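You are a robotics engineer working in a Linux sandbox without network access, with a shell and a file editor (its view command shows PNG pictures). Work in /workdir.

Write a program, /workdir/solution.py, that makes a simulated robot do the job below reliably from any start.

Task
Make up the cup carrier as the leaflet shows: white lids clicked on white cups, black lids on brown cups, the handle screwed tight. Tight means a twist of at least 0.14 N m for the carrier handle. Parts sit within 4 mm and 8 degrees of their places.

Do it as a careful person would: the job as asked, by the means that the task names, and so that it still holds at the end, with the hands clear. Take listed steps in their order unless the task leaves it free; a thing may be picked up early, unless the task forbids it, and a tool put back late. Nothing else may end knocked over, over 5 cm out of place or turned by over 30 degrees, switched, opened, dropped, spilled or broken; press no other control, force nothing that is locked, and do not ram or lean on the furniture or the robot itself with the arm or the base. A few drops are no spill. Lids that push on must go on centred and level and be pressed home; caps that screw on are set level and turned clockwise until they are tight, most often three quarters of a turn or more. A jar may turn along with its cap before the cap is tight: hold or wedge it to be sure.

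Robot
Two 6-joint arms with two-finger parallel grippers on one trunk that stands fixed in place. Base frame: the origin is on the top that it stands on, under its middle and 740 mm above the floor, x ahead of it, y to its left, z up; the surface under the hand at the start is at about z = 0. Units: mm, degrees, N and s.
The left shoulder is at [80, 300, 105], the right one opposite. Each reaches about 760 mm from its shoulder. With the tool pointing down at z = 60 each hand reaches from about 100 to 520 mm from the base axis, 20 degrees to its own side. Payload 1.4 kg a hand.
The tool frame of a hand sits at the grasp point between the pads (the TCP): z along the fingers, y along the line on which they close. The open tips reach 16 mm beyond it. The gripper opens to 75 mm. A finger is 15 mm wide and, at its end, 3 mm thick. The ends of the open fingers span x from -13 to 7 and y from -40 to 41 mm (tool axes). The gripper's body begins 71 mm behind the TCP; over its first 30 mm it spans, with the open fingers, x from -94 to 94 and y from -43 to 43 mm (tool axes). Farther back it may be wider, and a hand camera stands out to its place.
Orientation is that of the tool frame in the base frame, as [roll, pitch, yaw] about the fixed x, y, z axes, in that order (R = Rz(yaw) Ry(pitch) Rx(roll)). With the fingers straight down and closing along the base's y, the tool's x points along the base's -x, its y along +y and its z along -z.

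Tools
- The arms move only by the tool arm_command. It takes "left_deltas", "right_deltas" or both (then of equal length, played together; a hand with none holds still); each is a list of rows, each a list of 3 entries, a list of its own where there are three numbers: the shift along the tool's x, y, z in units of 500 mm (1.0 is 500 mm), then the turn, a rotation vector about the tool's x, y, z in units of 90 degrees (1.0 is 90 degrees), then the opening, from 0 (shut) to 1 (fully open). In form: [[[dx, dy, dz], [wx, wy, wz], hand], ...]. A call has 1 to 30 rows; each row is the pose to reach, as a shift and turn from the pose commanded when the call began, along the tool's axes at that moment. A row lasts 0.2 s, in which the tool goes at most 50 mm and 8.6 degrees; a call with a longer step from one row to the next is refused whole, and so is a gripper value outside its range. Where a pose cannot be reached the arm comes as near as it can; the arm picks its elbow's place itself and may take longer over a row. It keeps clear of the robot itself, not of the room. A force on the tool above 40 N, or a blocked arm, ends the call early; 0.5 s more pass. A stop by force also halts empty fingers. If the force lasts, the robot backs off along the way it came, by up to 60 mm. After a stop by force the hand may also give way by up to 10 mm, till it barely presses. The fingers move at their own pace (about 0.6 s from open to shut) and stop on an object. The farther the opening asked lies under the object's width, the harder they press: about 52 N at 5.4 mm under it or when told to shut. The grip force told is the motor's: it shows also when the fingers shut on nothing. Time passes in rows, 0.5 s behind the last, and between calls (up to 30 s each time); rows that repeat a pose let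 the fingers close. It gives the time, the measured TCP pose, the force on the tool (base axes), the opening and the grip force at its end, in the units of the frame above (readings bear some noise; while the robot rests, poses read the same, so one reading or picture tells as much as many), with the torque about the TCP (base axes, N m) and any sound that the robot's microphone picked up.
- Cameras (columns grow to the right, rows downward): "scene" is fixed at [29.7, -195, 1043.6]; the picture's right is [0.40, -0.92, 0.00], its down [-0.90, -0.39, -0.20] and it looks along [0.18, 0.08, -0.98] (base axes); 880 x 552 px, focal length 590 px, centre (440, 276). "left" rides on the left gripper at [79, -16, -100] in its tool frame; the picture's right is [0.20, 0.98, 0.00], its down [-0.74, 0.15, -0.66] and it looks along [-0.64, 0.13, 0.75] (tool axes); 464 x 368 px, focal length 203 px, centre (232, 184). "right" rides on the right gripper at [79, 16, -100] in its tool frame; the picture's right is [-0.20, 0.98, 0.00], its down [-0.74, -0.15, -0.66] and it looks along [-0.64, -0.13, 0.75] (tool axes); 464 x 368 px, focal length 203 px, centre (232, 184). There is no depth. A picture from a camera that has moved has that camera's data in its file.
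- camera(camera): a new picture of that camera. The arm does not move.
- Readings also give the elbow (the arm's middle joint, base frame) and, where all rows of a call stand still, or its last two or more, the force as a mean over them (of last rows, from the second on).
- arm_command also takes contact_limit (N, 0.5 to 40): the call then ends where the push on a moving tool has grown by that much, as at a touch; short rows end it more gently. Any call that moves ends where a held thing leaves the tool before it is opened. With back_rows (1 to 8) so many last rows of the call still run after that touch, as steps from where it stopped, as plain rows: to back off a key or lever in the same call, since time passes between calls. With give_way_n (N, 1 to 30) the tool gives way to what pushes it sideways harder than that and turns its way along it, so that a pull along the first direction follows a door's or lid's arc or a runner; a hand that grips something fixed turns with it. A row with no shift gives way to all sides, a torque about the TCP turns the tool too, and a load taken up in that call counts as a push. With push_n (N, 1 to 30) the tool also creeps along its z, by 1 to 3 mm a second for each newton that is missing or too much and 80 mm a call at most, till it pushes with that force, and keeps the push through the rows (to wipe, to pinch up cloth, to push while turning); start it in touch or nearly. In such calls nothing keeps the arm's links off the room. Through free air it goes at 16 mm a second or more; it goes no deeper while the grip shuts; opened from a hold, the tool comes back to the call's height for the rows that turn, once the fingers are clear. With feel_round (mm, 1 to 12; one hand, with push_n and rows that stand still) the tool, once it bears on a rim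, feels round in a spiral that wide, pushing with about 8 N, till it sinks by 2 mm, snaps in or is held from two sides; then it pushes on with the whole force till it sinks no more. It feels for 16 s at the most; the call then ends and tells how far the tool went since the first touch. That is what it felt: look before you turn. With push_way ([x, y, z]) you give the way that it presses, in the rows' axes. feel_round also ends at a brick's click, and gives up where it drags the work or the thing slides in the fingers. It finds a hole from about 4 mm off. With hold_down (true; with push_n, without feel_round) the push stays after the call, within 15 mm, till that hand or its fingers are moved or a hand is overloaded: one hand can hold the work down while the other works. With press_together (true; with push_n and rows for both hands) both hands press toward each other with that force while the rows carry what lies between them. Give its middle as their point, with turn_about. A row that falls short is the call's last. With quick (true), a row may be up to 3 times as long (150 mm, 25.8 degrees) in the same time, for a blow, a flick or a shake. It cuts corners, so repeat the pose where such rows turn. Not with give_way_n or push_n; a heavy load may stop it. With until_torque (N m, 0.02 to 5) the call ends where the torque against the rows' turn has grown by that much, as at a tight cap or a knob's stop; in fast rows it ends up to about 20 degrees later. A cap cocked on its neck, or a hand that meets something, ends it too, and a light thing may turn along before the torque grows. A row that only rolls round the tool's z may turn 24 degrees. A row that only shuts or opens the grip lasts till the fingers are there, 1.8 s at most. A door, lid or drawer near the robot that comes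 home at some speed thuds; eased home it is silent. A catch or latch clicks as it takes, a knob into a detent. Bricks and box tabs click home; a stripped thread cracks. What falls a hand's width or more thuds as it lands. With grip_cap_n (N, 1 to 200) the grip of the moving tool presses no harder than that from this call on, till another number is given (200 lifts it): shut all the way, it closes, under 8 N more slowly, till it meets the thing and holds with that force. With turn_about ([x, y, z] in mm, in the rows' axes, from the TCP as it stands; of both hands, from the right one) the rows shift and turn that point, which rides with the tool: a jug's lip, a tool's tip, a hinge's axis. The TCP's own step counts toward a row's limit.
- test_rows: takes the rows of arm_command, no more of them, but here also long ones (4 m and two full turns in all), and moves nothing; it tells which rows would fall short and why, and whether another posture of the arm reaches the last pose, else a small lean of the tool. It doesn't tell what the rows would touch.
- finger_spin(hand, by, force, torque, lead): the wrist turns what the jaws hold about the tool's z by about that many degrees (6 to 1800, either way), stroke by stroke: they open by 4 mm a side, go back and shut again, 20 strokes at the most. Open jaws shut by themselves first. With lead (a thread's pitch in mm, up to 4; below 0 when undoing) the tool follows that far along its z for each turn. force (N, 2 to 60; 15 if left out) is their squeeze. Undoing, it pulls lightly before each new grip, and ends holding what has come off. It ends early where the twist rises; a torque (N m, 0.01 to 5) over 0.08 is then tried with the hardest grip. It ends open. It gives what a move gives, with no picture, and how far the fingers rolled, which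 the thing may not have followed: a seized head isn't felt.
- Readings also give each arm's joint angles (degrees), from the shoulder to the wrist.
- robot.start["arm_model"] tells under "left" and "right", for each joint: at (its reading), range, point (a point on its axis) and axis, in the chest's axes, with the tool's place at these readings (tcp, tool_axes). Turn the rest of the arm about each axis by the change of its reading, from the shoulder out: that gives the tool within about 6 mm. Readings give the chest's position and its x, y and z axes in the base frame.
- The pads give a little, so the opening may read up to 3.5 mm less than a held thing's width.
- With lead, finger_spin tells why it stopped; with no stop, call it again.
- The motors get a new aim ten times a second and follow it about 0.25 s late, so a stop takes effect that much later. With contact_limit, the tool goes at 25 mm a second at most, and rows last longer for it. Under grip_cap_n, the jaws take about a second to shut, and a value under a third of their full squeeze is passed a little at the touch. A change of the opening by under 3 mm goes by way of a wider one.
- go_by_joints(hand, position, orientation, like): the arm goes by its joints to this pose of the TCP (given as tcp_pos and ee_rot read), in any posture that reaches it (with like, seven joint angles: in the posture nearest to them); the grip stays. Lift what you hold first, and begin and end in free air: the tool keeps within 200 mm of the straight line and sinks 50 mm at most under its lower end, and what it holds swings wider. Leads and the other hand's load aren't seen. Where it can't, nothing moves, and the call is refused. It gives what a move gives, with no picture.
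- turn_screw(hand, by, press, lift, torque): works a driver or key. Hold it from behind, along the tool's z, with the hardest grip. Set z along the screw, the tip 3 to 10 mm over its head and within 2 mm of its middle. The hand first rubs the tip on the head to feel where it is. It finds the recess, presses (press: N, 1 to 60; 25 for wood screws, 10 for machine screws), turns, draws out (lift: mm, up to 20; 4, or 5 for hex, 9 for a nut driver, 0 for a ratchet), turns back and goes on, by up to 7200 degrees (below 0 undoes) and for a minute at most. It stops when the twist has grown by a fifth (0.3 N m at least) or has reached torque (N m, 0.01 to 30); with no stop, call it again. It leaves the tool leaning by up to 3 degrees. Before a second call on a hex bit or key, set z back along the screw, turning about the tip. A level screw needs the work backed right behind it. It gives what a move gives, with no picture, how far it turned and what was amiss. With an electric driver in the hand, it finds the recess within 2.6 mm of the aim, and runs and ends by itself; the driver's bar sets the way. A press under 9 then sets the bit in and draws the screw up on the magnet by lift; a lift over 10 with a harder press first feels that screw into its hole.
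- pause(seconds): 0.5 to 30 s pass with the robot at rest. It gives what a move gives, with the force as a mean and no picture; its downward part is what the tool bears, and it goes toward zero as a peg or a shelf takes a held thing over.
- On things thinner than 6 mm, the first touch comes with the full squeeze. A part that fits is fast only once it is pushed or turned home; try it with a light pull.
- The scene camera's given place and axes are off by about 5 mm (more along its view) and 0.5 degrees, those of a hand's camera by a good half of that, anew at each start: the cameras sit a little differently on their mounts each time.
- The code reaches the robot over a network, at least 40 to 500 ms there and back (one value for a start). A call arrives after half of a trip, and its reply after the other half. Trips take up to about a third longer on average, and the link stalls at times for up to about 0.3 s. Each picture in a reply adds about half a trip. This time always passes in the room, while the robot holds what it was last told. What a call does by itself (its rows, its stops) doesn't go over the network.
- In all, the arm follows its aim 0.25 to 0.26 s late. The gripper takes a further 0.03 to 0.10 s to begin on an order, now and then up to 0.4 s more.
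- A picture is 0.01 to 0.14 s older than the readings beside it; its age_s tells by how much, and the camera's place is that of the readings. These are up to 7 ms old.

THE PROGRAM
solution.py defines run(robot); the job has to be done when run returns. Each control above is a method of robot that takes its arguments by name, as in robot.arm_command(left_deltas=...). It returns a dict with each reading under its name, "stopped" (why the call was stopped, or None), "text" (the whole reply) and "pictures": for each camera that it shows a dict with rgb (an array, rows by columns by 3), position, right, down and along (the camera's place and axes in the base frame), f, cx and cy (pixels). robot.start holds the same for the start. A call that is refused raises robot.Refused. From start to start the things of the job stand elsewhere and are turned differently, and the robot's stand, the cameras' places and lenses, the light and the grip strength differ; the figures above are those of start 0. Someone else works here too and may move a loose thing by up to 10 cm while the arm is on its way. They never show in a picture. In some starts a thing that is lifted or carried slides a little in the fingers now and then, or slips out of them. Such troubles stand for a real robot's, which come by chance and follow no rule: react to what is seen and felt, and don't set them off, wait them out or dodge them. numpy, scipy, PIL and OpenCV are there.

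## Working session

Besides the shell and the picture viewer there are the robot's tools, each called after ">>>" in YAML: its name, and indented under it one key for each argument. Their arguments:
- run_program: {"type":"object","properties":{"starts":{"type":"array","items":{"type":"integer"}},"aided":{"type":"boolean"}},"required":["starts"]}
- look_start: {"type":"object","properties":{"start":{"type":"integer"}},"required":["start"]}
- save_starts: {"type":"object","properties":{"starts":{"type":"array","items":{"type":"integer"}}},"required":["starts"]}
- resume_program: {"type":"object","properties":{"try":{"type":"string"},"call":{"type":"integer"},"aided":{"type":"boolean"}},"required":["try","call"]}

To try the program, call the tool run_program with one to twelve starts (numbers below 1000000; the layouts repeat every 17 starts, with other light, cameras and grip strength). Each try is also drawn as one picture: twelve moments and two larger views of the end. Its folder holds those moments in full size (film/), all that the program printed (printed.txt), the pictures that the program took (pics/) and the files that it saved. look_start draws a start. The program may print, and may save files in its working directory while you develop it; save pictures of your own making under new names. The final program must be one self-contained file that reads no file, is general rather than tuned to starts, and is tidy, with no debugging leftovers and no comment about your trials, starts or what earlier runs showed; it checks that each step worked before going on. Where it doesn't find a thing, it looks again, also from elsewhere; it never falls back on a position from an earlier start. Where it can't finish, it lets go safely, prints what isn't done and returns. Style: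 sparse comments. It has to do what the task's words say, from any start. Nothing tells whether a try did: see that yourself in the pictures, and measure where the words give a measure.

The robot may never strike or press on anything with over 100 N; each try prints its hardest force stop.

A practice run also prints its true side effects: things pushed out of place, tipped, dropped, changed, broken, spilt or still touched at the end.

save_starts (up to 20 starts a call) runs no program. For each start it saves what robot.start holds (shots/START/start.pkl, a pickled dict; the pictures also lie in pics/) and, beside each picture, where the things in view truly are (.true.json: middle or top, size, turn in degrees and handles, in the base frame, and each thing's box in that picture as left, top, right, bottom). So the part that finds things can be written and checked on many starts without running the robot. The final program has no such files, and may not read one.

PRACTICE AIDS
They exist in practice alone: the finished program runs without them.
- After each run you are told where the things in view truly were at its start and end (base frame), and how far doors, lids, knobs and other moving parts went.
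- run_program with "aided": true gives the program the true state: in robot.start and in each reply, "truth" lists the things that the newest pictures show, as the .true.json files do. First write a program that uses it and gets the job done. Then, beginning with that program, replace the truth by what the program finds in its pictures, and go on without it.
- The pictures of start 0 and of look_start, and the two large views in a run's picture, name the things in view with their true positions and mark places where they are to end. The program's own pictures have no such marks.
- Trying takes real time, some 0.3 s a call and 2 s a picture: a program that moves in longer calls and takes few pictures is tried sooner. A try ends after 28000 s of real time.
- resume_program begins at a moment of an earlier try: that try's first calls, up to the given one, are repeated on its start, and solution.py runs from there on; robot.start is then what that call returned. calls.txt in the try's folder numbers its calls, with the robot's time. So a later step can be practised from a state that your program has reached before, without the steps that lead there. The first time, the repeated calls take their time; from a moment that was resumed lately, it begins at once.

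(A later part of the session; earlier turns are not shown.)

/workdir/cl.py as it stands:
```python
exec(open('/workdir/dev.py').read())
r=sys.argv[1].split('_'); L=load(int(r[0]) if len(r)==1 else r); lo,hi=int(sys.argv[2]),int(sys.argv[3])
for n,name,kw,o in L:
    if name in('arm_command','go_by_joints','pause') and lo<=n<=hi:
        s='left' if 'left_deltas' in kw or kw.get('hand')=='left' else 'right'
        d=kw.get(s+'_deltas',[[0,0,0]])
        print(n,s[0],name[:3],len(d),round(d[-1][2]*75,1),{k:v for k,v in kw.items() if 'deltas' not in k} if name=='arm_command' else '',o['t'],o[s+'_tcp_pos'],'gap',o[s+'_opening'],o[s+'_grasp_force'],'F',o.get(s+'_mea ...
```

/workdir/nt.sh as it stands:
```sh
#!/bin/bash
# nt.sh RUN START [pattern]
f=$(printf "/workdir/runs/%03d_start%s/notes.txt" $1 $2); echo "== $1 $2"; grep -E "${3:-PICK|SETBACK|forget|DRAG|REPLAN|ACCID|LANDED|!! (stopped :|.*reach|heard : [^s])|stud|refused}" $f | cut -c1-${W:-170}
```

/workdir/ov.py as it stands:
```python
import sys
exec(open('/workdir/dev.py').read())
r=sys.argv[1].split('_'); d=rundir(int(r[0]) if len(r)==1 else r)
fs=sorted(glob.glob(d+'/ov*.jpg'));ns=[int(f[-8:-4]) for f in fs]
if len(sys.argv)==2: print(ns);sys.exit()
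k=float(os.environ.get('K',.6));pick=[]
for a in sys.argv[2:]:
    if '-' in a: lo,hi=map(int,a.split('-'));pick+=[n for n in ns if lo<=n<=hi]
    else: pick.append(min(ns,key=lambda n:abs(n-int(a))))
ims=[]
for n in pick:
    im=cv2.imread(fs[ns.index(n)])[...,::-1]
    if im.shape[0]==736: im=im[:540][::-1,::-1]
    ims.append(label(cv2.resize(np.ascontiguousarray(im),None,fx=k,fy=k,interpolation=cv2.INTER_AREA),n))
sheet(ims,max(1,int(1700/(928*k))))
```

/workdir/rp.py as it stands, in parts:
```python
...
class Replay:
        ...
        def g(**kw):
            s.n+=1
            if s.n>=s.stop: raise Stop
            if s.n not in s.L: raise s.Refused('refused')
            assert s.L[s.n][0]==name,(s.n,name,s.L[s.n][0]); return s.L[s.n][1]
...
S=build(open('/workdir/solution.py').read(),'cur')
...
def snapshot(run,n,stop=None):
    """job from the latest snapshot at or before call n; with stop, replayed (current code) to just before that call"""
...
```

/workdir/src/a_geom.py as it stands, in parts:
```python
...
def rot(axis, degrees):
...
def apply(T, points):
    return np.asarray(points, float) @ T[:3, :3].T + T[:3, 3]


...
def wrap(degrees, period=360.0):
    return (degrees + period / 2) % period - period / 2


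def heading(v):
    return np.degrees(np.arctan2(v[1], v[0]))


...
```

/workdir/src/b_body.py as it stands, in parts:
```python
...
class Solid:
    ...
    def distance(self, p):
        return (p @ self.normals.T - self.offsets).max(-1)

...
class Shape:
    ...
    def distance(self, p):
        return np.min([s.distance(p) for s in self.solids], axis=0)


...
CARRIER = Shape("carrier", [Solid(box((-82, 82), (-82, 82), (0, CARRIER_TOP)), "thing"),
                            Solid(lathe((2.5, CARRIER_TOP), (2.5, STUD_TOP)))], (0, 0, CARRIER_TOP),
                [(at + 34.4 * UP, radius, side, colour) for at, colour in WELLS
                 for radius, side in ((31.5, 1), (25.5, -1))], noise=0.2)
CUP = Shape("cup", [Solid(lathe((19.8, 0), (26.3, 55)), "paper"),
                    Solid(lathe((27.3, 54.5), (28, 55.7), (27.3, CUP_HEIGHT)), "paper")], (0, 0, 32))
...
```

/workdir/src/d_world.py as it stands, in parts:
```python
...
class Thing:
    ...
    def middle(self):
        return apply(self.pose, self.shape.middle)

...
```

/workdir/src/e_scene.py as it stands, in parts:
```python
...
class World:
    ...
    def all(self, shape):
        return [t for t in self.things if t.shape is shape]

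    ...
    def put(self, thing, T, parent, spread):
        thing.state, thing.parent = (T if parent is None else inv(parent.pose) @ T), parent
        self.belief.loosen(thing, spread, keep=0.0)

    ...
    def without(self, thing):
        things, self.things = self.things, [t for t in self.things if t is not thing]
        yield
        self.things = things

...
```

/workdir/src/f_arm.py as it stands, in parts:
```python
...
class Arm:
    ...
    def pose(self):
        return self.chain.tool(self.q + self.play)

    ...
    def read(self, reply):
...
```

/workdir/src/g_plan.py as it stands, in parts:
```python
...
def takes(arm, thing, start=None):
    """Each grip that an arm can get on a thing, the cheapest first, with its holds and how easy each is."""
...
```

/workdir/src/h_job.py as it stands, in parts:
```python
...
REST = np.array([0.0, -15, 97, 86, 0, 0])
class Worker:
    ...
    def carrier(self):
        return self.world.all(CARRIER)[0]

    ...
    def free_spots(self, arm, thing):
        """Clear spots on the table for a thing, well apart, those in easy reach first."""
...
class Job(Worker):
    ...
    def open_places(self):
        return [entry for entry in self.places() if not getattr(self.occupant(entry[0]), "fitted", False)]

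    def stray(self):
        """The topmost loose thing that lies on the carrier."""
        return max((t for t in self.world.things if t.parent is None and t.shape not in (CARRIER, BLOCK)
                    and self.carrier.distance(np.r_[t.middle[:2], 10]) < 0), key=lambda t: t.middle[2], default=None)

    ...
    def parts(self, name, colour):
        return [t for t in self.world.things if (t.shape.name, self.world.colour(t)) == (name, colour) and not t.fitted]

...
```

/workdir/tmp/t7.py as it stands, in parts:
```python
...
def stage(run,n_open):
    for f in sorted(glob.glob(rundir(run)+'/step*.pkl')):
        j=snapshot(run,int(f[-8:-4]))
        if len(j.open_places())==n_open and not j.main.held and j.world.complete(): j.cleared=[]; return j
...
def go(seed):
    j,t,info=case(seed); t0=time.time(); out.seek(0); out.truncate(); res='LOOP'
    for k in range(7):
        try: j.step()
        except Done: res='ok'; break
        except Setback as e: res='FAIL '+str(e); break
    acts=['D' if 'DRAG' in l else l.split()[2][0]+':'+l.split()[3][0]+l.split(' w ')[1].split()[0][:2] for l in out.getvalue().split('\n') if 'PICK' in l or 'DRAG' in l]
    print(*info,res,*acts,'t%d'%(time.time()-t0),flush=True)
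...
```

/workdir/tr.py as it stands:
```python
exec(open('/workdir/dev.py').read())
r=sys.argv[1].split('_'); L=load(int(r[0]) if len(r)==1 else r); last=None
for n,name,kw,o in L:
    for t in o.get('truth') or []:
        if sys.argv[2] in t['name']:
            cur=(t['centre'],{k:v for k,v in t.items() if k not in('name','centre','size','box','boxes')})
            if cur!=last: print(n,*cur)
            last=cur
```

>>> run_program:
  starts: [110,111,112,113,114,115,116,117,118,126,122,123]
  aided: true

```text
start 110: the program ran to its end; ended at 1080 s after 532 calls; force stops 0; side effects: none; picture: runs/032_start110/film.png
truly, at the start (base frame, mm): cup carrier middle [369.0, -173.0, 24.0], turned 166.0 degrees; tasting cup middle [225.0, -347.0, 29.0], turned 160.0 degrees; tasting cup middle [141.0, -200.0, 29.0], turned -63.0 degrees; tasting cup middle [220.0, 16.0, 29.0], turned -176.0 degrees; tasting cup middle [133.0, -54.0, 29.0], turned 47.0 degrees; sip lid middle [527.0, -252.0, 9.0], turned -30.0 degrees; sip lid middle [344.0, -480.0, 9.0], turned 89.0 degrees; sip lid middle [453.0, -601.0, 9.0], turned -43.0 degrees; sip lid middle [503.0, -368.0, 9.0], turned -70.0 degrees; carrier handle middle [437.0, -488.0, 55.0], turned 50.0 degrees; leaflet middle [545.0, 8.0, 133.0], turned -38.0 degrees; peg block middle [583.0, -463.0, 13.0], turned -45.0 degrees
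truly, at the end (base frame, mm): cup carrier middle [378.0, -171.0, 24.0], turned 162.0 degrees; tasting cup middle [431.0, -144.0, 35.0], turned -120.0 degrees; tasting cup middle [405.0, -222.0, 35.0], turned -38.0 degrees; tasting cup middle [327.0, -198.0, 35.0], turned 126.0 degrees; tasting cup middle [353.0, -118.0, 35.0], turned 8.0 degrees; sip lid middle [327.0, -198.0, 67.0], turned -38.0 degrees; sip lid middle [405.0, -222.0, 67.0], turned 127.0 degrees; sip lid middle [431.0, -144.0, 67.0], turned 2.0 degrees; sip lid middle [353.0, -118.0, 67.0], turned -44.0 degrees; carrier handle middle [378.0, -171.0, 94.0], turned 139.0 degrees; peg block middle [583.0, -463.0, 13.0], turned -45.0 degrees; leaflet middle [545.0, 8.0, 133.0], turned -38.0 degrees
Looking again: a cup is not where it was
The carrier is made up.
cpu 61

start 111: the program ran to its end; ended at 1100 s after 623 calls; force stops 0; side effects: none; picture: runs/032_start111/film.png
truly, at the start (base frame, mm): cup carrier middle [299.0, -174.0, 24.0], turned -152.0 degrees; tasting cup middle [158.0, -93.0, 29.0], turned 104.0 degrees; tasting cup middle [306.0, 36.0, 29.0], turned 19.0 degrees; tasting cup middle [203.0, 131.0, 29.0], turned -80.0 degrees; tasting cup middle [148.0, 23.0, 29.0], turned 115.0 degrees; sip lid middle [481.0, -131.0, 9.0], turned -28.0 degrees; sip lid middle [558.0, -223.0, 9.0], turned 128.0 degrees; sip lid middle [396.0, -9.0, 9.0], turned -122.0 degrees; sip lid middle [413.0, -482.0, 9.0], turned -28.0 degrees; carrier handle middle [487.0, -274.0, 55.0], turned -54.0 degrees; peg block middle [548.0, -357.0, 13.0], turned -45.0 degrees; leaflet middle [527.0, 72.0, 133.0], turned -45.0 degrees
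truly, at the end (base frame, mm): cup carrier middle [303.0, -173.0, 24.0], turned -155.0 degrees; tasting cup middle [323.0, -120.0, 35.0], turned 41.0 degrees; tasting cup middle [250.0, -153.0, 35.0], turned 31.0 degrees; tasting cup middle [284.0, -227.0, 35.0], turned -136.0 degrees; tasting cup middle [358.0, -192.0, 35.0], turned 111.0 degrees; sip lid middle [323.0, -120.0, 67.0], turned 130.0 degrees; sip lid middle [250.0, -153.0, 67.0], turned -157.0 degrees; sip lid middle [284.0, -227.0, 67.0], turned -174.0 degrees; sip lid middle [358.0, -192.0, 67.0], turned -12.0 degrees; carrier handle middle [303.0, -173.0, 94.0], turned -48.0 degrees; peg block middle [548.0, -357.0, 13.0], turned -45.0 degrees; leaflet middle [527.0, 72.0, 133.0], turned -45.0 degrees
Looking again: a cup is not where it was
Looking again: the right arm stopped: stopped in row 6 (right hand): the held thing left the tool; the commanded pose is now the measured one
The carrier is made up.
cpu 125

start 112: the program ran to its end; ended at 1241 s after 714 calls; force stops 0; side effects: none; picture: runs/032_start112/film.png
truly, at the start (base frame, mm): cup carrier middle [252.0, -192.0, 24.0], turned 152.0 degrees; tasting cup middle [312.0, -39.0, 29.0], turned 132.0 degrees; tasting cup middle [231.0, 27.0, 29.0], turned 135.0 degrees; tasting cup middle [403.0, 132.0, 29.0], turned 95.0 degrees; tasting cup middle [163.0, 95.0, 29.0], turned 49.0 degrees; sip lid middle [603.0, -301.0, 9.0], turned 65.0 degrees; sip lid middle [608.0, -550.0, 9.0], turned -12.0 degrees; sip lid middle [518.0, -375.0, 9.0], turned 143.0 degrees; sip lid middle [429.0, -243.0, 9.0], turned 40.0 degrees; carrier handle middle [484.0, -288.0, 55.0], turned 65.0 degrees; peg block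 middle [619.0, -428.0, 13.0], turned -45.0 degrees; leaflet middle [658.0, -55.0, 133.0], turned -44.0 degrees
truly, at the end (base frame, mm): cup carrier middle [255.0, -190.0, 24.0], turned 149.0 degrees; tasting cup middle [197.0, -205.0, 35.0], turned 77.0 degrees; tasting cup middle [270.0, -247.0, 35.0], turned 105.0 degrees; tasting cup middle [312.0, -175.0, 35.0], turned 107.0 degrees; tasting cup middle [242.0, -134.0, 35.0], turned -40.0 degrees; sip lid middle [312.0, -175.0, 67.0], turned 122.0 degrees; sip lid middle [270.0, -247.0, 67.0], turned -150.0 degrees; sip lid middle [197.0, -205.0, 67.0], turned 163.0 degrees; sip lid middle [242.0, -134.0, 67.0], turned -49.0 degrees; carrier handle middle [255.0, -190.0, 94.0], turned 133.0 degrees; peg block middle [619.0, -428.0, 13.0], turned -45.0 degrees
Looking again: a cup is not where it was
Looking again: the right arm stopped: stopped in row 10 (right hand): the held thing left the tool; the commanded pose is now the measured one
Looking again: a lid is not where it was
Looking again: a lid is not where it was
The carrier is made up.
cpu 95

start 113: the program ran to its end; ended at 1171 s after 665 calls; force stops 0; side effects: none; picture: runs/032_start113/film.png
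truly, at the start (base frame, mm): cup carrier middle [323.0, -219.0, 24.0], turned -44.0 degrees; tasting cup middle [148.0, -188.0, 29.0], turned -177.0 degrees; tasting cup middle [428.0, -123.0, 29.0], turned 133.0 degrees; tasting cup middle [183.0, -80.0, 29.0], turned -40.0 degrees; tasting cup middle [266.0, 72.0, 29.0], turned 61.0 degrees; sip lid middle [551.0, -251.0, 9.0], turned 55.0 degrees; sip lid middle [420.0, -345.0, 9.0], turned -7.0 degrees; sip lid middle [428.0, -464.0, 9.0], turned -175.0 degrees; sip lid middle [489.0, -313.0, 9.0], turned -47.0 degrees; carrier handle middle [412.0, -356.0, 22.0], turned 9.0 degrees; peg block middle [583.0, -463.0, 13.0], turned -45.0 degrees; leaflet middle [586.0, -36.0, 133.0], turned -52.0 degrees
truly, at the end (base frame, mm): cup carrier middle [329.0, -219.0, 24.0], turned -47.0 degrees; tasting cup middle [388.0, -222.0, 35.0], turned -149.0 degrees; tasting cup middle [326.0, -277.0, 35.0], turned 102.0 degrees; tasting cup middle [271.0, -216.0, 35.0], turned -95.0 degrees; tasting cup middle [331.0, -161.0, 35.0], turned 2.0 degrees; sip lid middle [388.0, -222.0, 67.0], turned 35.0 degrees; sip lid middle [326.0, -277.0, 67.0], turned -26.0 degrees; sip lid middle [271.0, -216.0, 67.0], turned -156.0 degrees; sip lid middle [331.0, -161.0, 67.0], turned -57.0 degrees; carrier handle middle [329.0, -219.0, 94.0], turned -63.0 degrees; peg block middle [583.0, -463.0, 13.0], turned -45.0 degrees; leaflet middle [586.0, -36.0, 133.0], turned -52.0 degrees
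Looking again: the right arm stopped: stopped in row 5 (right hand): the held thing left the tool; the commanded pose is now the measured one
Looking again: a handle is not where it was
The carrier is made up.
cpu 127

start 114: the program ran to its end; ended at 1019 s after 556 calls; force stops 0; side effects: none; picture: runs/032_start114/film.png
truly, at the start (base frame, mm): cup carrier middle [376.0, -158.0, 24.0], turned -145.0 degrees; tasting cup middle [142.0, -171.0, 29.0], turned -42.0 degrees; tasting cup middle [202.0, -65.0, 29.0], turned -137.0 degrees; tasting cup middle [160.0, 25.0, 29.0], turned -111.0 degrees; tasting cup middle [87.0, -92.0, 29.0], turned -6.0 degrees; sip lid middle [490.0, -299.0, 9.0], turned 129.0 degrees; sip lid middle [203.0, -399.0, 9.0], turned -130.0 degrees; sip lid middle [220.0, -264.0, 9.0], turned -25.0 degrees; sip lid middle [612.0, -186.0, 9.0], turned -141.0 degrees; carrier handle middle [386.0, -335.0, 55.0], turned -143.0 degrees; peg block middle [548.0, -428.0, 13.0], turned -45.0 degrees; leaflet middle [458.0, 94.0, 133.0], turned -44.0 degrees
truly, at the end (base frame, mm): cup carrier middle [381.0, -156.0, 24.0], turned -150.0 degrees; tasting cup middle [365.0, -212.0, 35.0], turned -57.0 degrees; tasting cup middle [437.0, -170.0, 35.0], turned 152.0 degrees; tasting cup middle [397.0, -99.0, 35.0], turned -170.0 degrees; tasting cup middle [325.0, -140.0, 35.0], turned -56.0 degrees; sip lid middle [365.0, -212.0, 67.0], turned 140.0 degrees; sip lid middle [437.0, -170.0, 67.0], turned -125.0 degrees; sip lid middle [397.0, -99.0, 67.0], turned 75.0 degrees; sip lid middle [325.0, -140.0, 67.0], turned 174.0 degrees; carrier handle middle [381.0, -156.0, 94.0], turned -140.0 degrees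; leaflet middle [458.0, 94.0, 133.0], turned -44.0 degrees; peg block middle [548.0, -428.0, 13.0], turned -45.0 degrees
Looking again: a lid is not where it was
The carrier is made up.
cpu 71

start 115: the program ran to its end; ended at 958 s after 557 calls; force stops 0; side effects: none; picture: runs/032_start115/film.png
truly, at the start (base frame, mm): cup carrier middle [308.0, -259.0, 24.0], turned -18.0 degrees; tasting cup middle [164.0, -94.0, 29.0], turned -164.0 degrees; tasting cup middle [222.0, 5.0, 29.0], turned -48.0 degrees; tasting cup middle [270.0, 107.0, 29.0], turned 70.0 degrees; tasting cup middle [151.0, 94.0, 29.0], turned 136.0 degrees; sip lid middle [452.0, -102.0, 9.0], turned -17.0 degrees; sip lid middle [529.0, -165.0, 9.0], turned -12.0 degrees; sip lid middle [588.0, -296.0, 9.0], turned 158.0 degrees; sip lid middle [534.0, -455.0, 9.0], turned -127.0 degrees; carrier handle middle [695.0, -419.0, 55.0], turned -55.0 degrees; leaflet middle [533.0, 94.0, 133.0], turned -52.0 degrees; peg block middle [619.0, -428.0, 13.0], turned -45.0 degrees
truly, at the end (base frame, mm): cup carrier middle [312.0, -259.0, 24.0], turned -21.0 degrees; tasting cup middle [259.0, -282.0, 35.0], turned 105.0 degrees; tasting cup middle [336.0, -312.0, 35.0], turned -84.0 degrees; tasting cup middle [364.0, -236.0, 35.0], turned 15.0 degrees; tasting cup middle [288.0, -206.0, 35.0], turned 76.0 degrees; sip lid middle [259.0, -282.0, 67.0], turned 8.0 degrees; sip lid middle [288.0, -206.0, 67.0], turned 4.0 degrees; sip lid middle [364.0, -236.0, 67.0], turned -173.0 degrees; sip lid middle [336.0, -312.0, 67.0], turned -126.0 degrees; carrier handle middle [312.0, -259.0, 94.0], turned 31.0 degrees; leaflet middle [533.0, 94.0, 133.0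], turned -52.0 degrees; peg block middle [619.0, -428.0, 13.0], turned -45.0 degrees
The carrier is made up.
cpu 83

start 116: the program ran to its end; ended at 1034 s after 516 calls; force stops 0; side effects: none; picture: runs/032_start116/film.png
truly, at the start (base frame, mm): cup carrier middle [346.0, -191.0, 24.0], turned -45.0 degrees; tasting cup middle [479.0, -90.0, 29.0], turned 82.0 degrees; tasting cup middle [263.0, -51.0, 29.0], turned -127.0 degrees; tasting cup middle [181.0, -250.0, 29.0], turned 9.0 degrees; tasting cup middle [114.0, -18.0, 29.0], turned 11.0 degrees; sip lid middle [555.0, -239.0, 9.0], turned 2.0 degrees; sip lid middle [426.0, -482.0, 9.0], turned 131.0 degrees; sip lid middle [576.0, -533.0, 9.0], turned 155.0 degrees; sip lid middle [689.0, -346.0, 9.0], turned 177.0 degrees; carrier handle middle [517.0, -319.0, 55.0], turned -8.0 degrees; leaflet middle [556.0, 60.0, 133.0], turned -44.0 degrees
truly, at the end (base frame, mm): cup carrier middle [351.0, -190.0, 24.0], turned -47.0 degrees; tasting cup middle [294.0, -187.0, 35.0], turned 68.0 degrees; tasting cup middle [354.0, -132.0, 35.0], turned 167.0 degrees; tasting cup middle [410.0, -193.0, 35.0], turned 37.0 degrees; tasting cup middle [349.0, -248.0, 35.0], turned -15.0 degrees; sip lid middle [410.0, -193.0, 67.0], turned -23.0 degrees; sip lid middle [354.0, -132.0, 67.0], turned 150.0 degrees; sip lid middle [294.0, -187.0, 67.0], turned -171.0 degrees; sip lid middle [349.0, -248.0, 67.0], turned 143.0 degrees; carrier handle middle [351.0, -190.0, 94.0], turned 46.0 degrees; leaflet middle [556.0, 60.0, 133.0], turned -44.0 degrees; peg block middle [619.0, -428.0, 13.0], turned -45.0 degrees
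The carrier is made up.
cpu 57

start 117: the program ran to its end; ended at 999 s after 627 calls; force stops 0; side effects: none; picture: runs/032_start117/film.png
truly, at the start (base frame, mm): cup carrier middle [435.0, -201.0, 24.0], turned -140.0 degrees; tasting cup middle [274.0, -249.0, 29.0], turned 138.0 degrees; tasting cup middle [303.0, -106.0, 29.0], turned -12.0 degrees; tasting cup middle [261.0, 45.0, 29.0], turned 115.0 degrees; tasting cup middle [154.0, -171.0, 29.0], turned 9.0 degrees; sip lid middle [576.0, -288.0, 9.0], turned 128.0 degrees; sip lid middle [314.0, -344.0, 9.0], turned -133.0 degrees; sip lid middle [533.0, -476.0, 9.0], turned 34.0 degrees; sip lid middle [659.0, -330.0, 9.0], turned 143.0 degrees; carrier handle middle [452.0, -433.0, 55.0], turned 3.0 degrees; leaflet middle [532.0, 82.0, 133.0], turned -46.0 degrees
truly, at the end (base frame, mm): cup carrier middle [440.0, -194.0, 24.0], turned -145.0 degrees; tasting cup middle [432.0, -251.0, 35.0], turned 119.0 degrees; tasting cup middle [496.0, -204.0, 35.0], turned -54.0 degrees; tasting cup middle [448.0, -137.0, 35.0], turned 84.0 degrees; tasting cup middle [383.0, -184.0, 35.0], turned -14.0 degrees; sip lid middle [448.0, -137.0, 67.0], turned 111.0 degrees; sip lid middle [496.0, -204.0, 67.0], turned -102.0 degrees; sip lid middle [432.0, -251.0, 67.0], turned 85.0 degrees; sip lid middle [383.0, -184.0, 67.0], turned 142.0 degrees; carrier handle middle [440.0, -194.0, 94.0], turned 28.0 degrees; leaflet middle [532.0, 82.0, 133.0], turned -46.0 degrees; peg block middle [619.0, -428.0, 13.0], turned -45.0 degrees
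The carrier is made up.
cpu 70

start 118: the program ran to its end; ended at 1356 s after 705 calls; force stops 0; side effects: none; picture: runs/032_start118/film.png
truly, at the start (base frame, mm): cup carrier middle [361.0, -179.0, 24.0], turned 134.0 degrees; tasting cup middle [282.0, -321.0, 29.0], turned -30.0 degrees; tasting cup middle [124.0, -60.0, 29.0], turned 153.0 degrees; tasting cup middle [279.0, 32.0, 29.0], turned -131.0 degrees; tasting cup middle [167.0, -225.0, 29.0], turned -38.0 degrees; sip lid middle [493.0, -115.0, 9.0], turned 131.0 degrees; sip lid middle [347.0, -374.0, 9.0], turned 125.0 degrees; sip lid middle [438.0, -445.0, 9.0], turned -111.0 degrees; sip lid middle [570.0, -248.0, 9.0], turned 0.0 degrees; carrier handle middle [665.0, -491.0, 55.0], turned -87.0 degrees; peg block middle [619.0, -428.0, 13.0], turned -45.0 degrees; leaflet middle [533.0, 85.0, 133.0], turned -50.0 degrees
truly, at the end (base frame, mm): cup carrier middle [369.0, -175.0, 24.0], turned 125.0 degrees; tasting cup middle [427.0, -184.0, 35.0], turned 3.0 degrees; tasting cup middle [378.0, -117.0, 35.0], turned 81.0 degrees; tasting cup middle [313.0, -165.0, 35.0], turned -172.0 degrees; tasting cup middle [359.0, -231.0, 35.0], turned -34.0 degrees; sip lid middle [427.0, -184.0, 67.0], turned 82.0 degrees; sip lid middle [378.0, -117.0, 67.0], turned -146.0 degrees; sip lid middle [313.0, -165.0, 67.0], turned -161.0 degrees; sip lid middle [359.0, -231.0, 67.0], turned -34.0 degrees; carrier handle middle [369.0, -175.0, 94.0], turned -68.0 degrees; leaflet middle [533.0, 85.0, 133.0], turned -50.0 degrees; peg block middle [619.0, -428.0, 13.0], turned -45.0 degrees
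Looking again: the right arm stopped: stopped in row 6 (right hand): the held thing left the tool; the commanded pose is now the measured one
Looking again: the right arm stopped: stopped in row 11 (right hand): the held thing left the tool; the commanded pose is now the measured one
The carrier is made up.
cpu 127

start 126: the program ran to its end; ended at 629 s after 276 calls; force stops 0; side effects: none; picture: runs/032_start126/film.png
truly, at the start (base frame, mm): cup carrier middle [383.0, 150.0, 24.0], turned 86.0 degrees; tasting cup middle [152.0, 169.0, 29.0], turned 31.0 degrees; tasting cup middle [530.0, 250.0, 29.0], turned -40.0 degrees; tasting cup middle [695.0, 264.0, 29.0], turned -98.0 degrees; tasting cup middle [373.0, 399.0, 29.0], turned 163.0 degrees; sip lid middle [31.0, 136.0, 9.0], turned 133.0 degrees; sip lid middle [243.0, 34.0, 9.0], turned -170.0 degrees; sip lid middle [53.0, -130.0, 9.0], turned -177.0 degrees; sip lid middle [232.0, -104.0, 9.0], turned -54.0 degrees; carrier handle middle [142.0, -20.0, 55.0], turned 24.0 degrees; leaflet middle [535.0, -65.0, 133.0], turned -132.0 degrees; peg block middle [113.0, -50.0, 13.0], turned -119.0 degrees
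truly, at the end (base frame, mm): cup carrier middle [383.0, 150.0, 24.0], turned 86.0 degrees; tasting cup middle [345.0, 194.0, 35.0], turned 28.0 degrees; tasting cup middle [530.0, 250.0, 29.0], turned -40.0 degrees; tasting cup middle [422.0, 107.0, 35.0], turned -36.0 degrees; tasting cup middle [422.0, 194.0, 52.0], turned 83.0 degrees; sip lid middle [31.0, 136.0, 9.0], turned 133.0 degrees; sip lid middle [243.0, 34.0, 9.0], turned -170.0 degrees; sip lid middle [53.0, -130.0, 9.0], turned -177.0 degrees; sip lid middle [232.0, -104.0, 9.0], turned -54.0 degrees; carrier handle middle [142.0, -20.0, 55.0], turned 24.0 degrees; peg block middle [113.0, -50.0, 13.0], turned -119.0 degrees; leaflet middle [535.0, -65.0, 133.0], turned -132.0 degrees
Looking again: a cup is not where it was
Looking again: a cup is not where it was
Looking again: a cup is not where it was
Looking again: the cup does not sit right
Looking again: there is no way to take the cup
Looking again: there is no way to take the cup
Looking again: there is no way to take the cup
Looking again: there is no way to take the cup
Not done: tan cup, tan cup, white lid, white lid, black lid, black lid, brown handle
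cpu 86

start 122: the program ran to its end; ended at 1188 s after 686 calls; force stops 0; side effects: none; picture: runs/032_start122/film.png
truly, at the start (base frame, mm): cup carrier middle [472.0, -232.0, 24.0], turned -39.0 degrees; tasting cup middle [376.0, -112.0, 29.0], turned -37.0 degrees; tasting cup middle [274.0, -96.0, 29.0], turned 94.0 degrees; tasting cup middle [281.0, 49.0, 29.0], turned 6.0 degrees; tasting cup middle [125.0, -26.0, 29.0], turned 159.0 degrees; sip lid middle [249.0, -429.0, 9.0], turned 146.0 degrees; sip lid middle [680.0, -574.0, 9.0], turned -43.0 degrees; sip lid middle [599.0, -370.0, 9.0], turned 100.0 degrees; sip lid middle [266.0, -285.0, 9.0], turned 107.0 degrees; carrier handle middle [641.0, -339.0, 55.0], turned -145.0 degrees; leaflet middle [562.0, 16.0, 133.0], turned -43.0 degrees
truly, at the end (base frame, mm): cup carrier middle [475.0, -231.0, 24.0], turned -42.0 degrees; tasting cup middle [534.0, -227.0, 35.0], turned -21.0 degrees; tasting cup middle [472.0, -173.0, 35.0], turned 43.0 degrees; tasting cup middle [417.0, -234.0, 35.0], turned -44.0 degrees; tasting cup middle [480.0, -289.0, 35.0], turned 134.0 degrees; sip lid middle [417.0, -234.0, 67.0], turned -171.0 degrees; sip lid middle [480.0, -289.0, 67.0], turned -28.0 degrees; sip lid middle [534.0, -227.0, 67.0], turned -117.0 degrees; sip lid middle [472.0, -173.0, 67.0], turned 128.0 degrees; carrier handle middle [475.0, -231.0, 94.0], turned -153.0 degrees; leaflet middle [562.0, 16.0, 133.0], turned -43.0 degrees
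Looking again: the right arm stopped: stopped in row 15 (right hand): the held thing left the tool; the commanded pose is now the measured one
Looking again: a lid is not where it was
The carrier is made up.
cpu 81

start 123: the program ran to its end; ended at 1040 s after 603 calls; force stops 0; side effects: none; picture: runs/032_start123/film.png
truly, at the start (base frame, mm): cup carrier middle [340.0, -162.0, 24.0], turned -144.0 degrees; tasting cup middle [228.0, -320.0, 29.0], turned 11.0 degrees; tasting cup middle [294.0, 67.0, 29.0], turned -9.0 degrees; tasting cup middle [210.0, 117.0, 29.0], turned 95.0 degrees; tasting cup middle [133.0, -99.0, 29.0], turned -81.0 degrees; sip lid middle [473.0, -248.0, 9.0], turned -162.0 degrees; sip lid middle [754.0, -467.0, 9.0], turned -129.0 degrees; sip lid middle [525.0, -396.0, 9.0], turned 168.0 degrees; sip lid middle [281.0, -396.0, 9.0], turned 154.0 degrees; carrier handle middle [696.0, -303.0, 55.0], turned -58.0 degrees; peg block middle [662.0, -327.0, 13.0], turned -37.0 degrees; leaflet middle [523.0, 57.0, 133.0], turned -45.0 degrees
truly, at the end (base frame, mm): cup carrier middle [344.0, -161.0, 24.0], turned -147.0 degrees; tasting cup middle [357.0, -105.0, 35.0], turned 60.0 degrees; tasting cup middle [288.0, -149.0, 35.0], turned 17.0 degrees; tasting cup middle [333.0, -218.0, 35.0], turned 21.0 degrees; tasting cup middle [400.0, -174.0, 35.0], turned -147.0 degrees; sip lid middle [333.0, -218.0, 67.0], turned -162.0 degrees; sip lid middle [288.0, -149.0, 67.0], turned -127.0 degrees; sip lid middle [357.0, -105.0, 67.0], turned -106.0 degrees; sip lid middle [400.0, -174.0, 67.0], turned 176.0 degrees; carrier handle middle [344.0, -161.0, 94.0], turned -48.0 degrees;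 leaflet middle [523.0, 57.0, 133.0], turned -45.0 degrees
Looking again: a cup is not where it was
The carrier is made up.
cpu 67
```

```bash
cd /workdir; W=200 ./nt.sh 32 126 "PICK|SETBACK|DRAG|REPLAN|found cup|closed|in hand|fitted|settle|!!"; python3 tr.py 32_126 "tasting cup" | grep -v "35.0\]\|29.0\]" | awk '{k=$2 $3 $4; if(k!=p) print; p=k}' | cut -c1-150 | tail -32
```

```text
== 32 126
[23]   found cup [385.1 397.6  32. ] 0 True 0.99 sssss 0.91
[23]   found cup [542.6 247.5  31.9] 0 True 0.89 sssss 0.92
[23]   found cup [709.5 262.   32. ] 0 True 0.93 sssss 0.83
[23]   found cup [163.8 167.6  32. ] 0 True 0.87 ss 0.89
[34] PICK left cup white [163.4 167.    0. ] 0.05 w 54.0 lean 10.05 -6.31
[56]   closed 47.6 6.5
[58]   in hand [ 1.7 -0.   0.1] [ 0.3 -1.1 -0.1] 47.6
[73]   fitted [-0.6 -0.1 -0.2] 0.61
[73] PICK left cup white [708.1 262.2   0. ] 0.02 w 54.0 lean 55.01 -17.02
[85]   closed 50.4 2.6
[87]   in hand [-3.6  0.  -1.9] [-0.3 -4.7  0.2] 50.4
[97]    settle 2 [ 1.3 -2.2  2.4]
[98]    settle 3 [ 1.9 -2.5  1.9]
[99]    settle 4 [ 0.8 -1.3  0.8]
[100]    settle 5 [ 0.6 -0.9  1.5]
[107]   fitted [ 0.1 -0.3 -0.3] 0.24
[107] PICK left cup tan [385.2 397.5  -0.1] 0.1 w 54.0 lean 20.03 -7.83
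[119]   closed 47.5 6.0
[121] SETBACK a cup is not where it was [('cup', 'gone', -1)]
[139] SETBACK a cup is not where it was [('cup', 'missed', -13)]
[158] SETBACK a cup is not where it was [('cup', 'missed', -25)]
[183]    settle 2 [1.4 0.2 1.3]
[184]    settle 3 [-2.8 -0.5 -1.3]
[185]    settle 4 [ 1.8 -0.7 -0. ]
[186]    settle 5 [ 1.3 -0.2  1.7]
[199] SETBACK the cup does not sit right []
[217]   found cup [432.2 194.2  53.3] 56 False 0.39 ssss 0.86
[223]   found cup [431.8 194.3  53.1] 56 False 0.33 sssssss 0.88
[224] SETBACK there is no way to take the cup []
[241] SETBACK there is no way to take the cup []
[258] SETBACK there is no way to take the cup []
[275] SETBACK there is no way to take the cup []
137 [421.0, 182.0, 177.0] {'yaw': 91.0, 'tilt': 39, 'foot_top_z': [131.0, 223.0]}
138 [432.0, 178.0, 138.0] {'yaw': 94.0, 'tilt': 35, 'foot_top_z': [93.0, 183.0]}
141 [432.0, 179.0, 138.0] {'yaw': 94.0, 'tilt': 35, 'foot_top_z': [93.0, 183.0]}
142 [434.0, 178.0, 179.0] {'yaw': 94.0, 'tilt': 35, 'foot_top_z': [135.0, 224.0]}
143 [221.0, 435.0, 239.0] {'yaw': 179.0, 'tilt': 30, 'foot_top_z': [196.0, 283.0]}
145 [226.0, 430.0, 240.0] {'yaw': 156.0, 'tilt': 29, 'foot_top_z': [197.0, 284.0]}
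147 [266.0, 291.0, 240.0] {'yaw': 127.0, 'tilt': 32, 'foot_top_z': [196.0, 283.0]}
149 [248.0, 213.0, 239.0] {'yaw': 130.0, 'tilt': 32, 'foot_top_z': [195.0, 283.0]}
151 [148.0, 106.0, 239.0] {'yaw': 105.0, 'tilt': 29, 'foot_top_z': [199.0, 280.0]}
153 [97.0, 84.0, 238.0] {'yaw': 44.0, 'tilt': 29, 'foot_top_z': [195.0, 281.0]}
155 [94.0, 99.0, 261.0] {'yaw': 42.0, 'tilt': 35, 'foot_top_z': [216.0, 307.0]}
156 [423.0, 182.0, 179.0] {'yaw': 91.0, 'tilt': 39, 'foot_top_z': [133.0, 226.0]}
157 [432.0, 179.0, 139.0] {'yaw': 94.0, 'tilt': 35, 'foot_top_z': [94.0, 184.0]}
161 [432.0, 179.0, 176.0] {'yaw': 94.0, 'tilt': 35, 'foot_top_z': [131.0, 221.0]}
162 [219.0, 433.0, 240.0] {'yaw': 180.0, 'tilt': 30, 'foot_top_z': [196.0, 283.0]}
164 [227.0, 429.0, 240.0] {'yaw': 157.0, 'tilt': 29, 'foot_top_z': [197.0, 283.0]}
166 [268.0, 291.0, 241.0] {'yaw': 127.0, 'tilt': 32, 'foot_top_z': [197.0, 284.0]}
168 [248.0, 214.0, 241.0] {'yaw': 130.0, 'tilt': 32, 'foot_top_z': [196.0, 285.0]}
170 [150.0, 105.0, 238.0] {'yaw': 105.0, 'tilt': 29, 'foot_top_z': [197.0, 278.0]}
172 [96.0, 85.0, 239.0] {'yaw': 44.0, 'tilt': 29, 'foot_top_z': [195.0, 282.0]}
174 [94.0, 98.0, 262.0] {'yaw': 42.0, 'tilt': 35, 'foot_top_z': [217.0, 307.0]}
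175 [420.0, 180.0, 179.0] {'yaw': 91.0, 'tilt': 39, 'foot_top_z': [133.0, 225.0]}
178 [434.0, 180.0, 124.0] {'yaw': 94.0, 'tilt': 35, 'foot_top_z': [79.0, 169.0]}
180 [434.0, 180.0, 99.0] {'yaw': 94.0, 'tilt': 35, 'foot_top_z': [54.0, 144.0]}
182 [434.0, 181.0, 95.0] {'yaw': 94.0, 'tilt': 35, 'foot_top_z': [50.0, 140.0]}
183 [432.0, 180.0, 93.0] {'yaw': 94.0, 'tilt': 35, 'foot_top_z': [48.0, 138.0]}
184 [435.0, 181.0, 95.0] {'yaw': 94.0, 'tilt': 35, 'foot_top_z': [50.0, 140.0]}
185 [432.0, 181.0, 94.0] {'yaw': 94.0, 'tilt': 34, 'foot_top_z': [49.0, 139.0]}
186 [432.0, 181.0, 92.0] {'yaw': 94.0, 'tilt': 35, 'foot_top_z': [47.0, 137.0]}
187 [434.0, 181.0, 95.0] {'yaw': 94.0, 'tilt': 35, 'foot_top_z': [50.0, 140.0]}
190 [432.0, 182.0, 63.0] {'yaw': 96.0, 'tilt': 37, 'foot_top_z': [18.0, 108.0]}
191 [422.0, 194.0, 52.0] {'yaw': 83.0, 'tilt': 57, 'foot_top_z': [5.0, 98.0]}
```

```bash
cd /workdir; python3 cl.py 32_126 117 125 | cut -c1-200; K=.45 python3 ov.py 32_126 4 114-121 139-139 176-181 192-199 218-223
```

```text
117 l arm 4 75.0 {} 232.4 [373.0, 396.0, 52.3] gap 75.0 0.1 F [0.44, -0.18, 0.29] 0.01  
118 l arm 2 0.0 {'grip_cap_n': 3} 235.8 [372.7, 396.3, 51.7] gap 47.5 6.2 F [-0.17, -0.3, 0.84] -0.01  
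119 l arm 2 0.0 {} 236.9 [372.7, 396.3, 51.7] gap 47.5 6.0 F [0.06, -0.16, 1.66] -0.01  
120 l arm 9 0.0 {} 239.5 [372.1, 394.7, 102.6] gap 42.1 4.2 F [-0.21, -0.04, -0.74] 0.01  
122 l arm 2 0.0 {'grip_cap_n': 3} 241.3 [372.2, 394.6, 102.8] gap 42.1 3.7 F [0.02, 0.02, -1.06] 0.0  
123 l arm 2 0.0 {} 242.4 [372.2, 394.6, 102.9] gap 42.1 3.4 F [-0.1, 0.0, -0.49] 0.0  
124 l arm 13 0.0 {} 245.8 [214.0, 416.4, 209.7] gap 42.1 3.9 F [0.4, -0.44, -0.86] 0.01  
```

View /workdir/tmp/a.png

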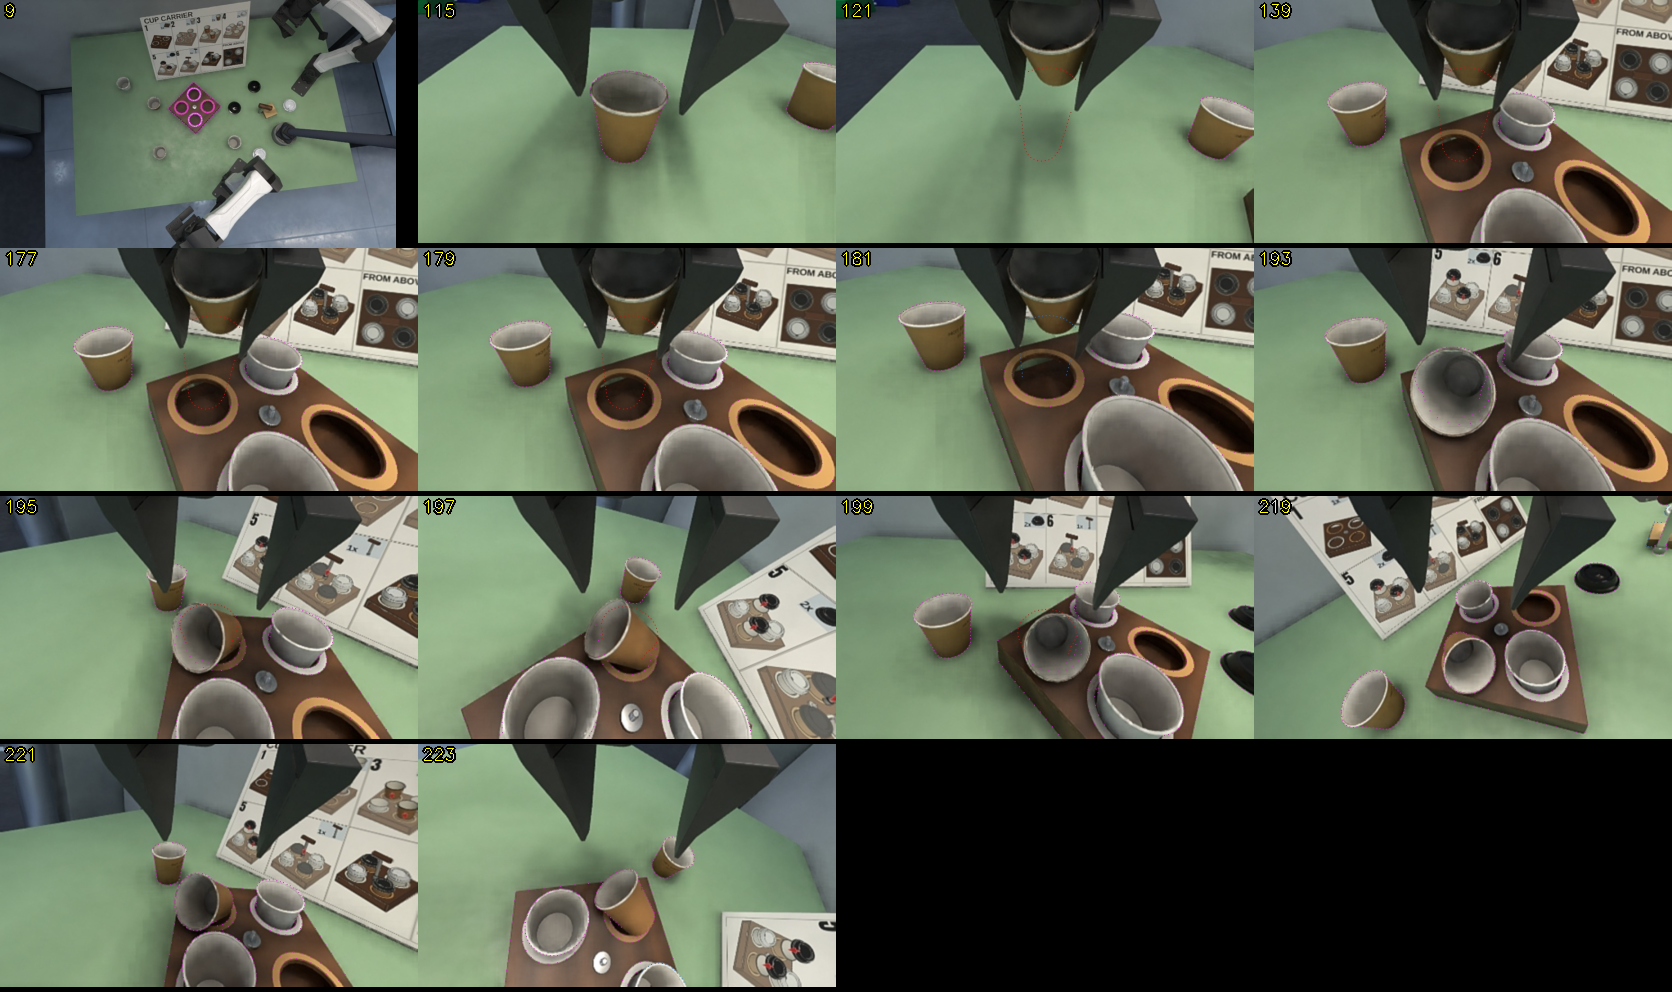

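```bash
cd /workdir; cat tmp/t2.py; cat > tmp/t10.py <<'E'
__name__='x'
exec(open('/workdir/tmp/t7.py').read())
RUNS=[(32,s) for s in (110,114,115,116,117,123)]+[(30,s) for s in (103,104,105,107,109)]
def case(seed):
    rng=np.random.default_rng(seed); j=None
    while j is None:
        run=RUNS[rng.integers(len(RUNS))]; n=int(rng.choice([6,7,8])); j=stage(run,n)
    place,name,col=j.open_places()[0]; t=j.parts(name,col)[0]; w=j.world
    for _ in range(200):
        lean=rng.uniform(25,100); yaw=rng.uniform(0,360); R=rot('z',yaw)@rot('y',lean)
        c=place.at*[1,1,0]+rot('z',yaw)@[np.interp(lean,(0,30,57,85,100),(0,6,8,2,0)),0,np.interp(lean,(0,30,57,85,100),(35,44,52,57,55))]
        T=pose(R,c-28.5*R[:,2])
        if min(o.distance(apply(T,t.shape.body)).min() for o in w.things if o is not t and o.shape is not CARRIER)>0: break
    w.put(t,T,None,(1,)*6); j.main.q=S.REST.copy()
    return j,t,(seed,run,n,int(lean),int(wrap(yaw-heading(place.at-j.carrier.at))),int(wrap(yaw-heading(place.at-j.main.chain.foot))))
for a in sys.argv[1:]: go(int(a))
E
export OMP_NUM_THREADS=1 OPENBLAS_NUM_THREADS=1; seq 0 39 | xargs -P2 -n20 python3 tmp/t10.py 2>&1 | sort -n > tmp/w0.txt; cat tmp/w0.txt
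```

```text
exec(open('/workdir/rp.py').read())
import time
def fake(s,p): print('  ->',p.arm.side,p.thing.shape.name,'w',p.grip.width,'lean',round(angle_between((p.thing.pose@p.hold)[:3,2],-UP)),'hold',p.hold[:3,3],'to',p.place.at,round(angle_between(p.facing[:3,2],-UP)),'att',round(angle_between(p.goal[:3,2],UP)),round(p.score,1))
Job.set_down=Job.pick=Job.seat_cup=Job.click_lid=Job.set_handle=fake; Job.make_room_for=lambda s,a:None
def tryit(j):
    t=time.time()
    try: j.step()
    except Setback as e: print('  ',e)
    print('   t',round(time.time()-t))
def up(j):
    for t in j.world.things:
        if not hasattr(t,'fitted'): t.fitted=t in j.fitted; t.alarms=0
    return j
if __name__=='__main__':
  for a in sys.argv[1:]:
    r,s,n=map(int,a.split('_')); print(a); tryit(up(snapshot((r,s),n)))
0 (30, 107) 7 45 4 8 ok r:c54 t0
1 (32, 123) 7 96 61 30 ok r:c43 r:c54 t3
2 (30, 107) 6 47 103 -70 ok r:c54 t1
3 (30, 105) 6 42 12 -73 ok r:c54 t0
4 (30, 104) 8 63 61 -33 ok r:c54 t0
5 (30, 104) 8 85 -104 160 ok r:c54 t2
6 (32, 117) 7 50 138 120 ok r:c54 t0
7 (30, 109) 7 92 -119 -75 ok l:c43 l:c54 t5
8 (30, 104) 6 99 -84 69 ok r:c43 r:c54 r:c54 t17
9 (32, 117) 8 46 -47 -149 ok r:c54 t0
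10 (30, 105) 8 40 -68 -71 ok r:c54 t0
11 (32, 114) 6 62 46 -174 ok r:c54 t0
12 (30, 103) 6 96 157 61 ok r:c43 r:c54 t3
13 (30, 107) 8 89 12 -59 ok r:c54 t0
14 (32, 114) 8 52 -7 -122 ok r:c54 t1
15 (30, 109) 8 86 175 141 ok l:c54 l:c54 t3
16 (32, 123) 7 57 43 12 ok r:c54 r:c54 t3
17 (30, 105) 8 37 -165 -168 ok r:c54 t0
18 (30, 107) 7 78 91 94 ok r:c43 r:c54 t4
19 (30, 103) 7 94 7 68 ok r:c43 r:c54 t5
20 (30, 107) 6 59 -145 39 ok r:c54 t1
21 (32, 116) 8 70 -104 -122 ok r:c54 t1
22 (30, 105) 7 39 -64 14 ok r:c54 t0
23 (32, 110) 8 73 14 21 ok r:c54 r:c54 t3
24 (32, 117) 6 55 32 -171 ok r:c54 t0
25 (32, 123) 6 25 -92 44 ok r:c54 t0
26 (30, 107) 7 42 14 18 ok r:c54 t0
27 (32, 110) 8 48 12 18 ok r:c54 t0
28 (30, 104) 8 91 -13 -108 ok r:c54 t1
29 (30, 109) 6 62 -32 -152 ok l:c54 t0
30 (32, 114) 6 57 -137 2 ok r:c54 t0
31 (30, 103) 8 30 -118 -133 ok r:c54 t0
32 (30, 107) 6 67 -54 131 ok r:c54 t1
33 (30, 107) 7 67 -42 -39 ok r:c54 t0
34 (32, 110) 6 90 145 73 ok r:c54 r:c54 t4
35 (32, 114) 7 59 -13 -43 ok r:c54 r:c54 t3
36 (32, 117) 6 54 147 -56 ok r:c54 t0
37 (32, 114) 8 74 124 8 ok r:c54 r:c54 t3
38 (32, 115) 7 43 142 -123 ok r:c54 t1
39 (30, 109) 7 65 9 54 ok l:c54 l:c54 t3
```

```bash
cd /workdir; cat > tmp/t11.py <<'E'
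exec(open('/workdir/rp.py').read())
j=snapshot((32,126),223); w=j.world; arm=j.main; t=j.stray(); print(t.middle,t.pose[:3,2],arm.side,arm.chain.foot, len(arm.barred),[(x.shape.name,x.middle.round()) for x in w.all(CUP)])
print('takes',[(g.width,round(g.cost,1),round(e.max(),1)) for g,h,e in takes(arm,t)])
for o in w.things:
    if o is t: continue
    with w.without(o): n=len(list(takes(arm,t)))
    if n: print('without',o.shape.name,o.middle.round(),n)
print([s for s in j.free_spots(arm,t)][:6])
E
python3 tmp/t11.py
```

```text
[431.84 194.3   53.07] [-0.56  0.61  0.56] left [ 60. 300.   0.] 0 [('cup', array([542., 249.,  32.])), ('cup', array([433., 105.,  38.])), ('cup', array([356., 192.,  38.])), ('cup', array([432., 194.,  53.]))]
takes []
without carrier [395. 149.  34.] 5
without cup [356. 192.  38.] 20
[array([400., 360.,   0.]), array([380., 440.,   0.]), array([460., 400.,   0.]), array([380., 520.,   0.]), array([320., 400.,   0.]), array([440., 480.,   0.])]
```

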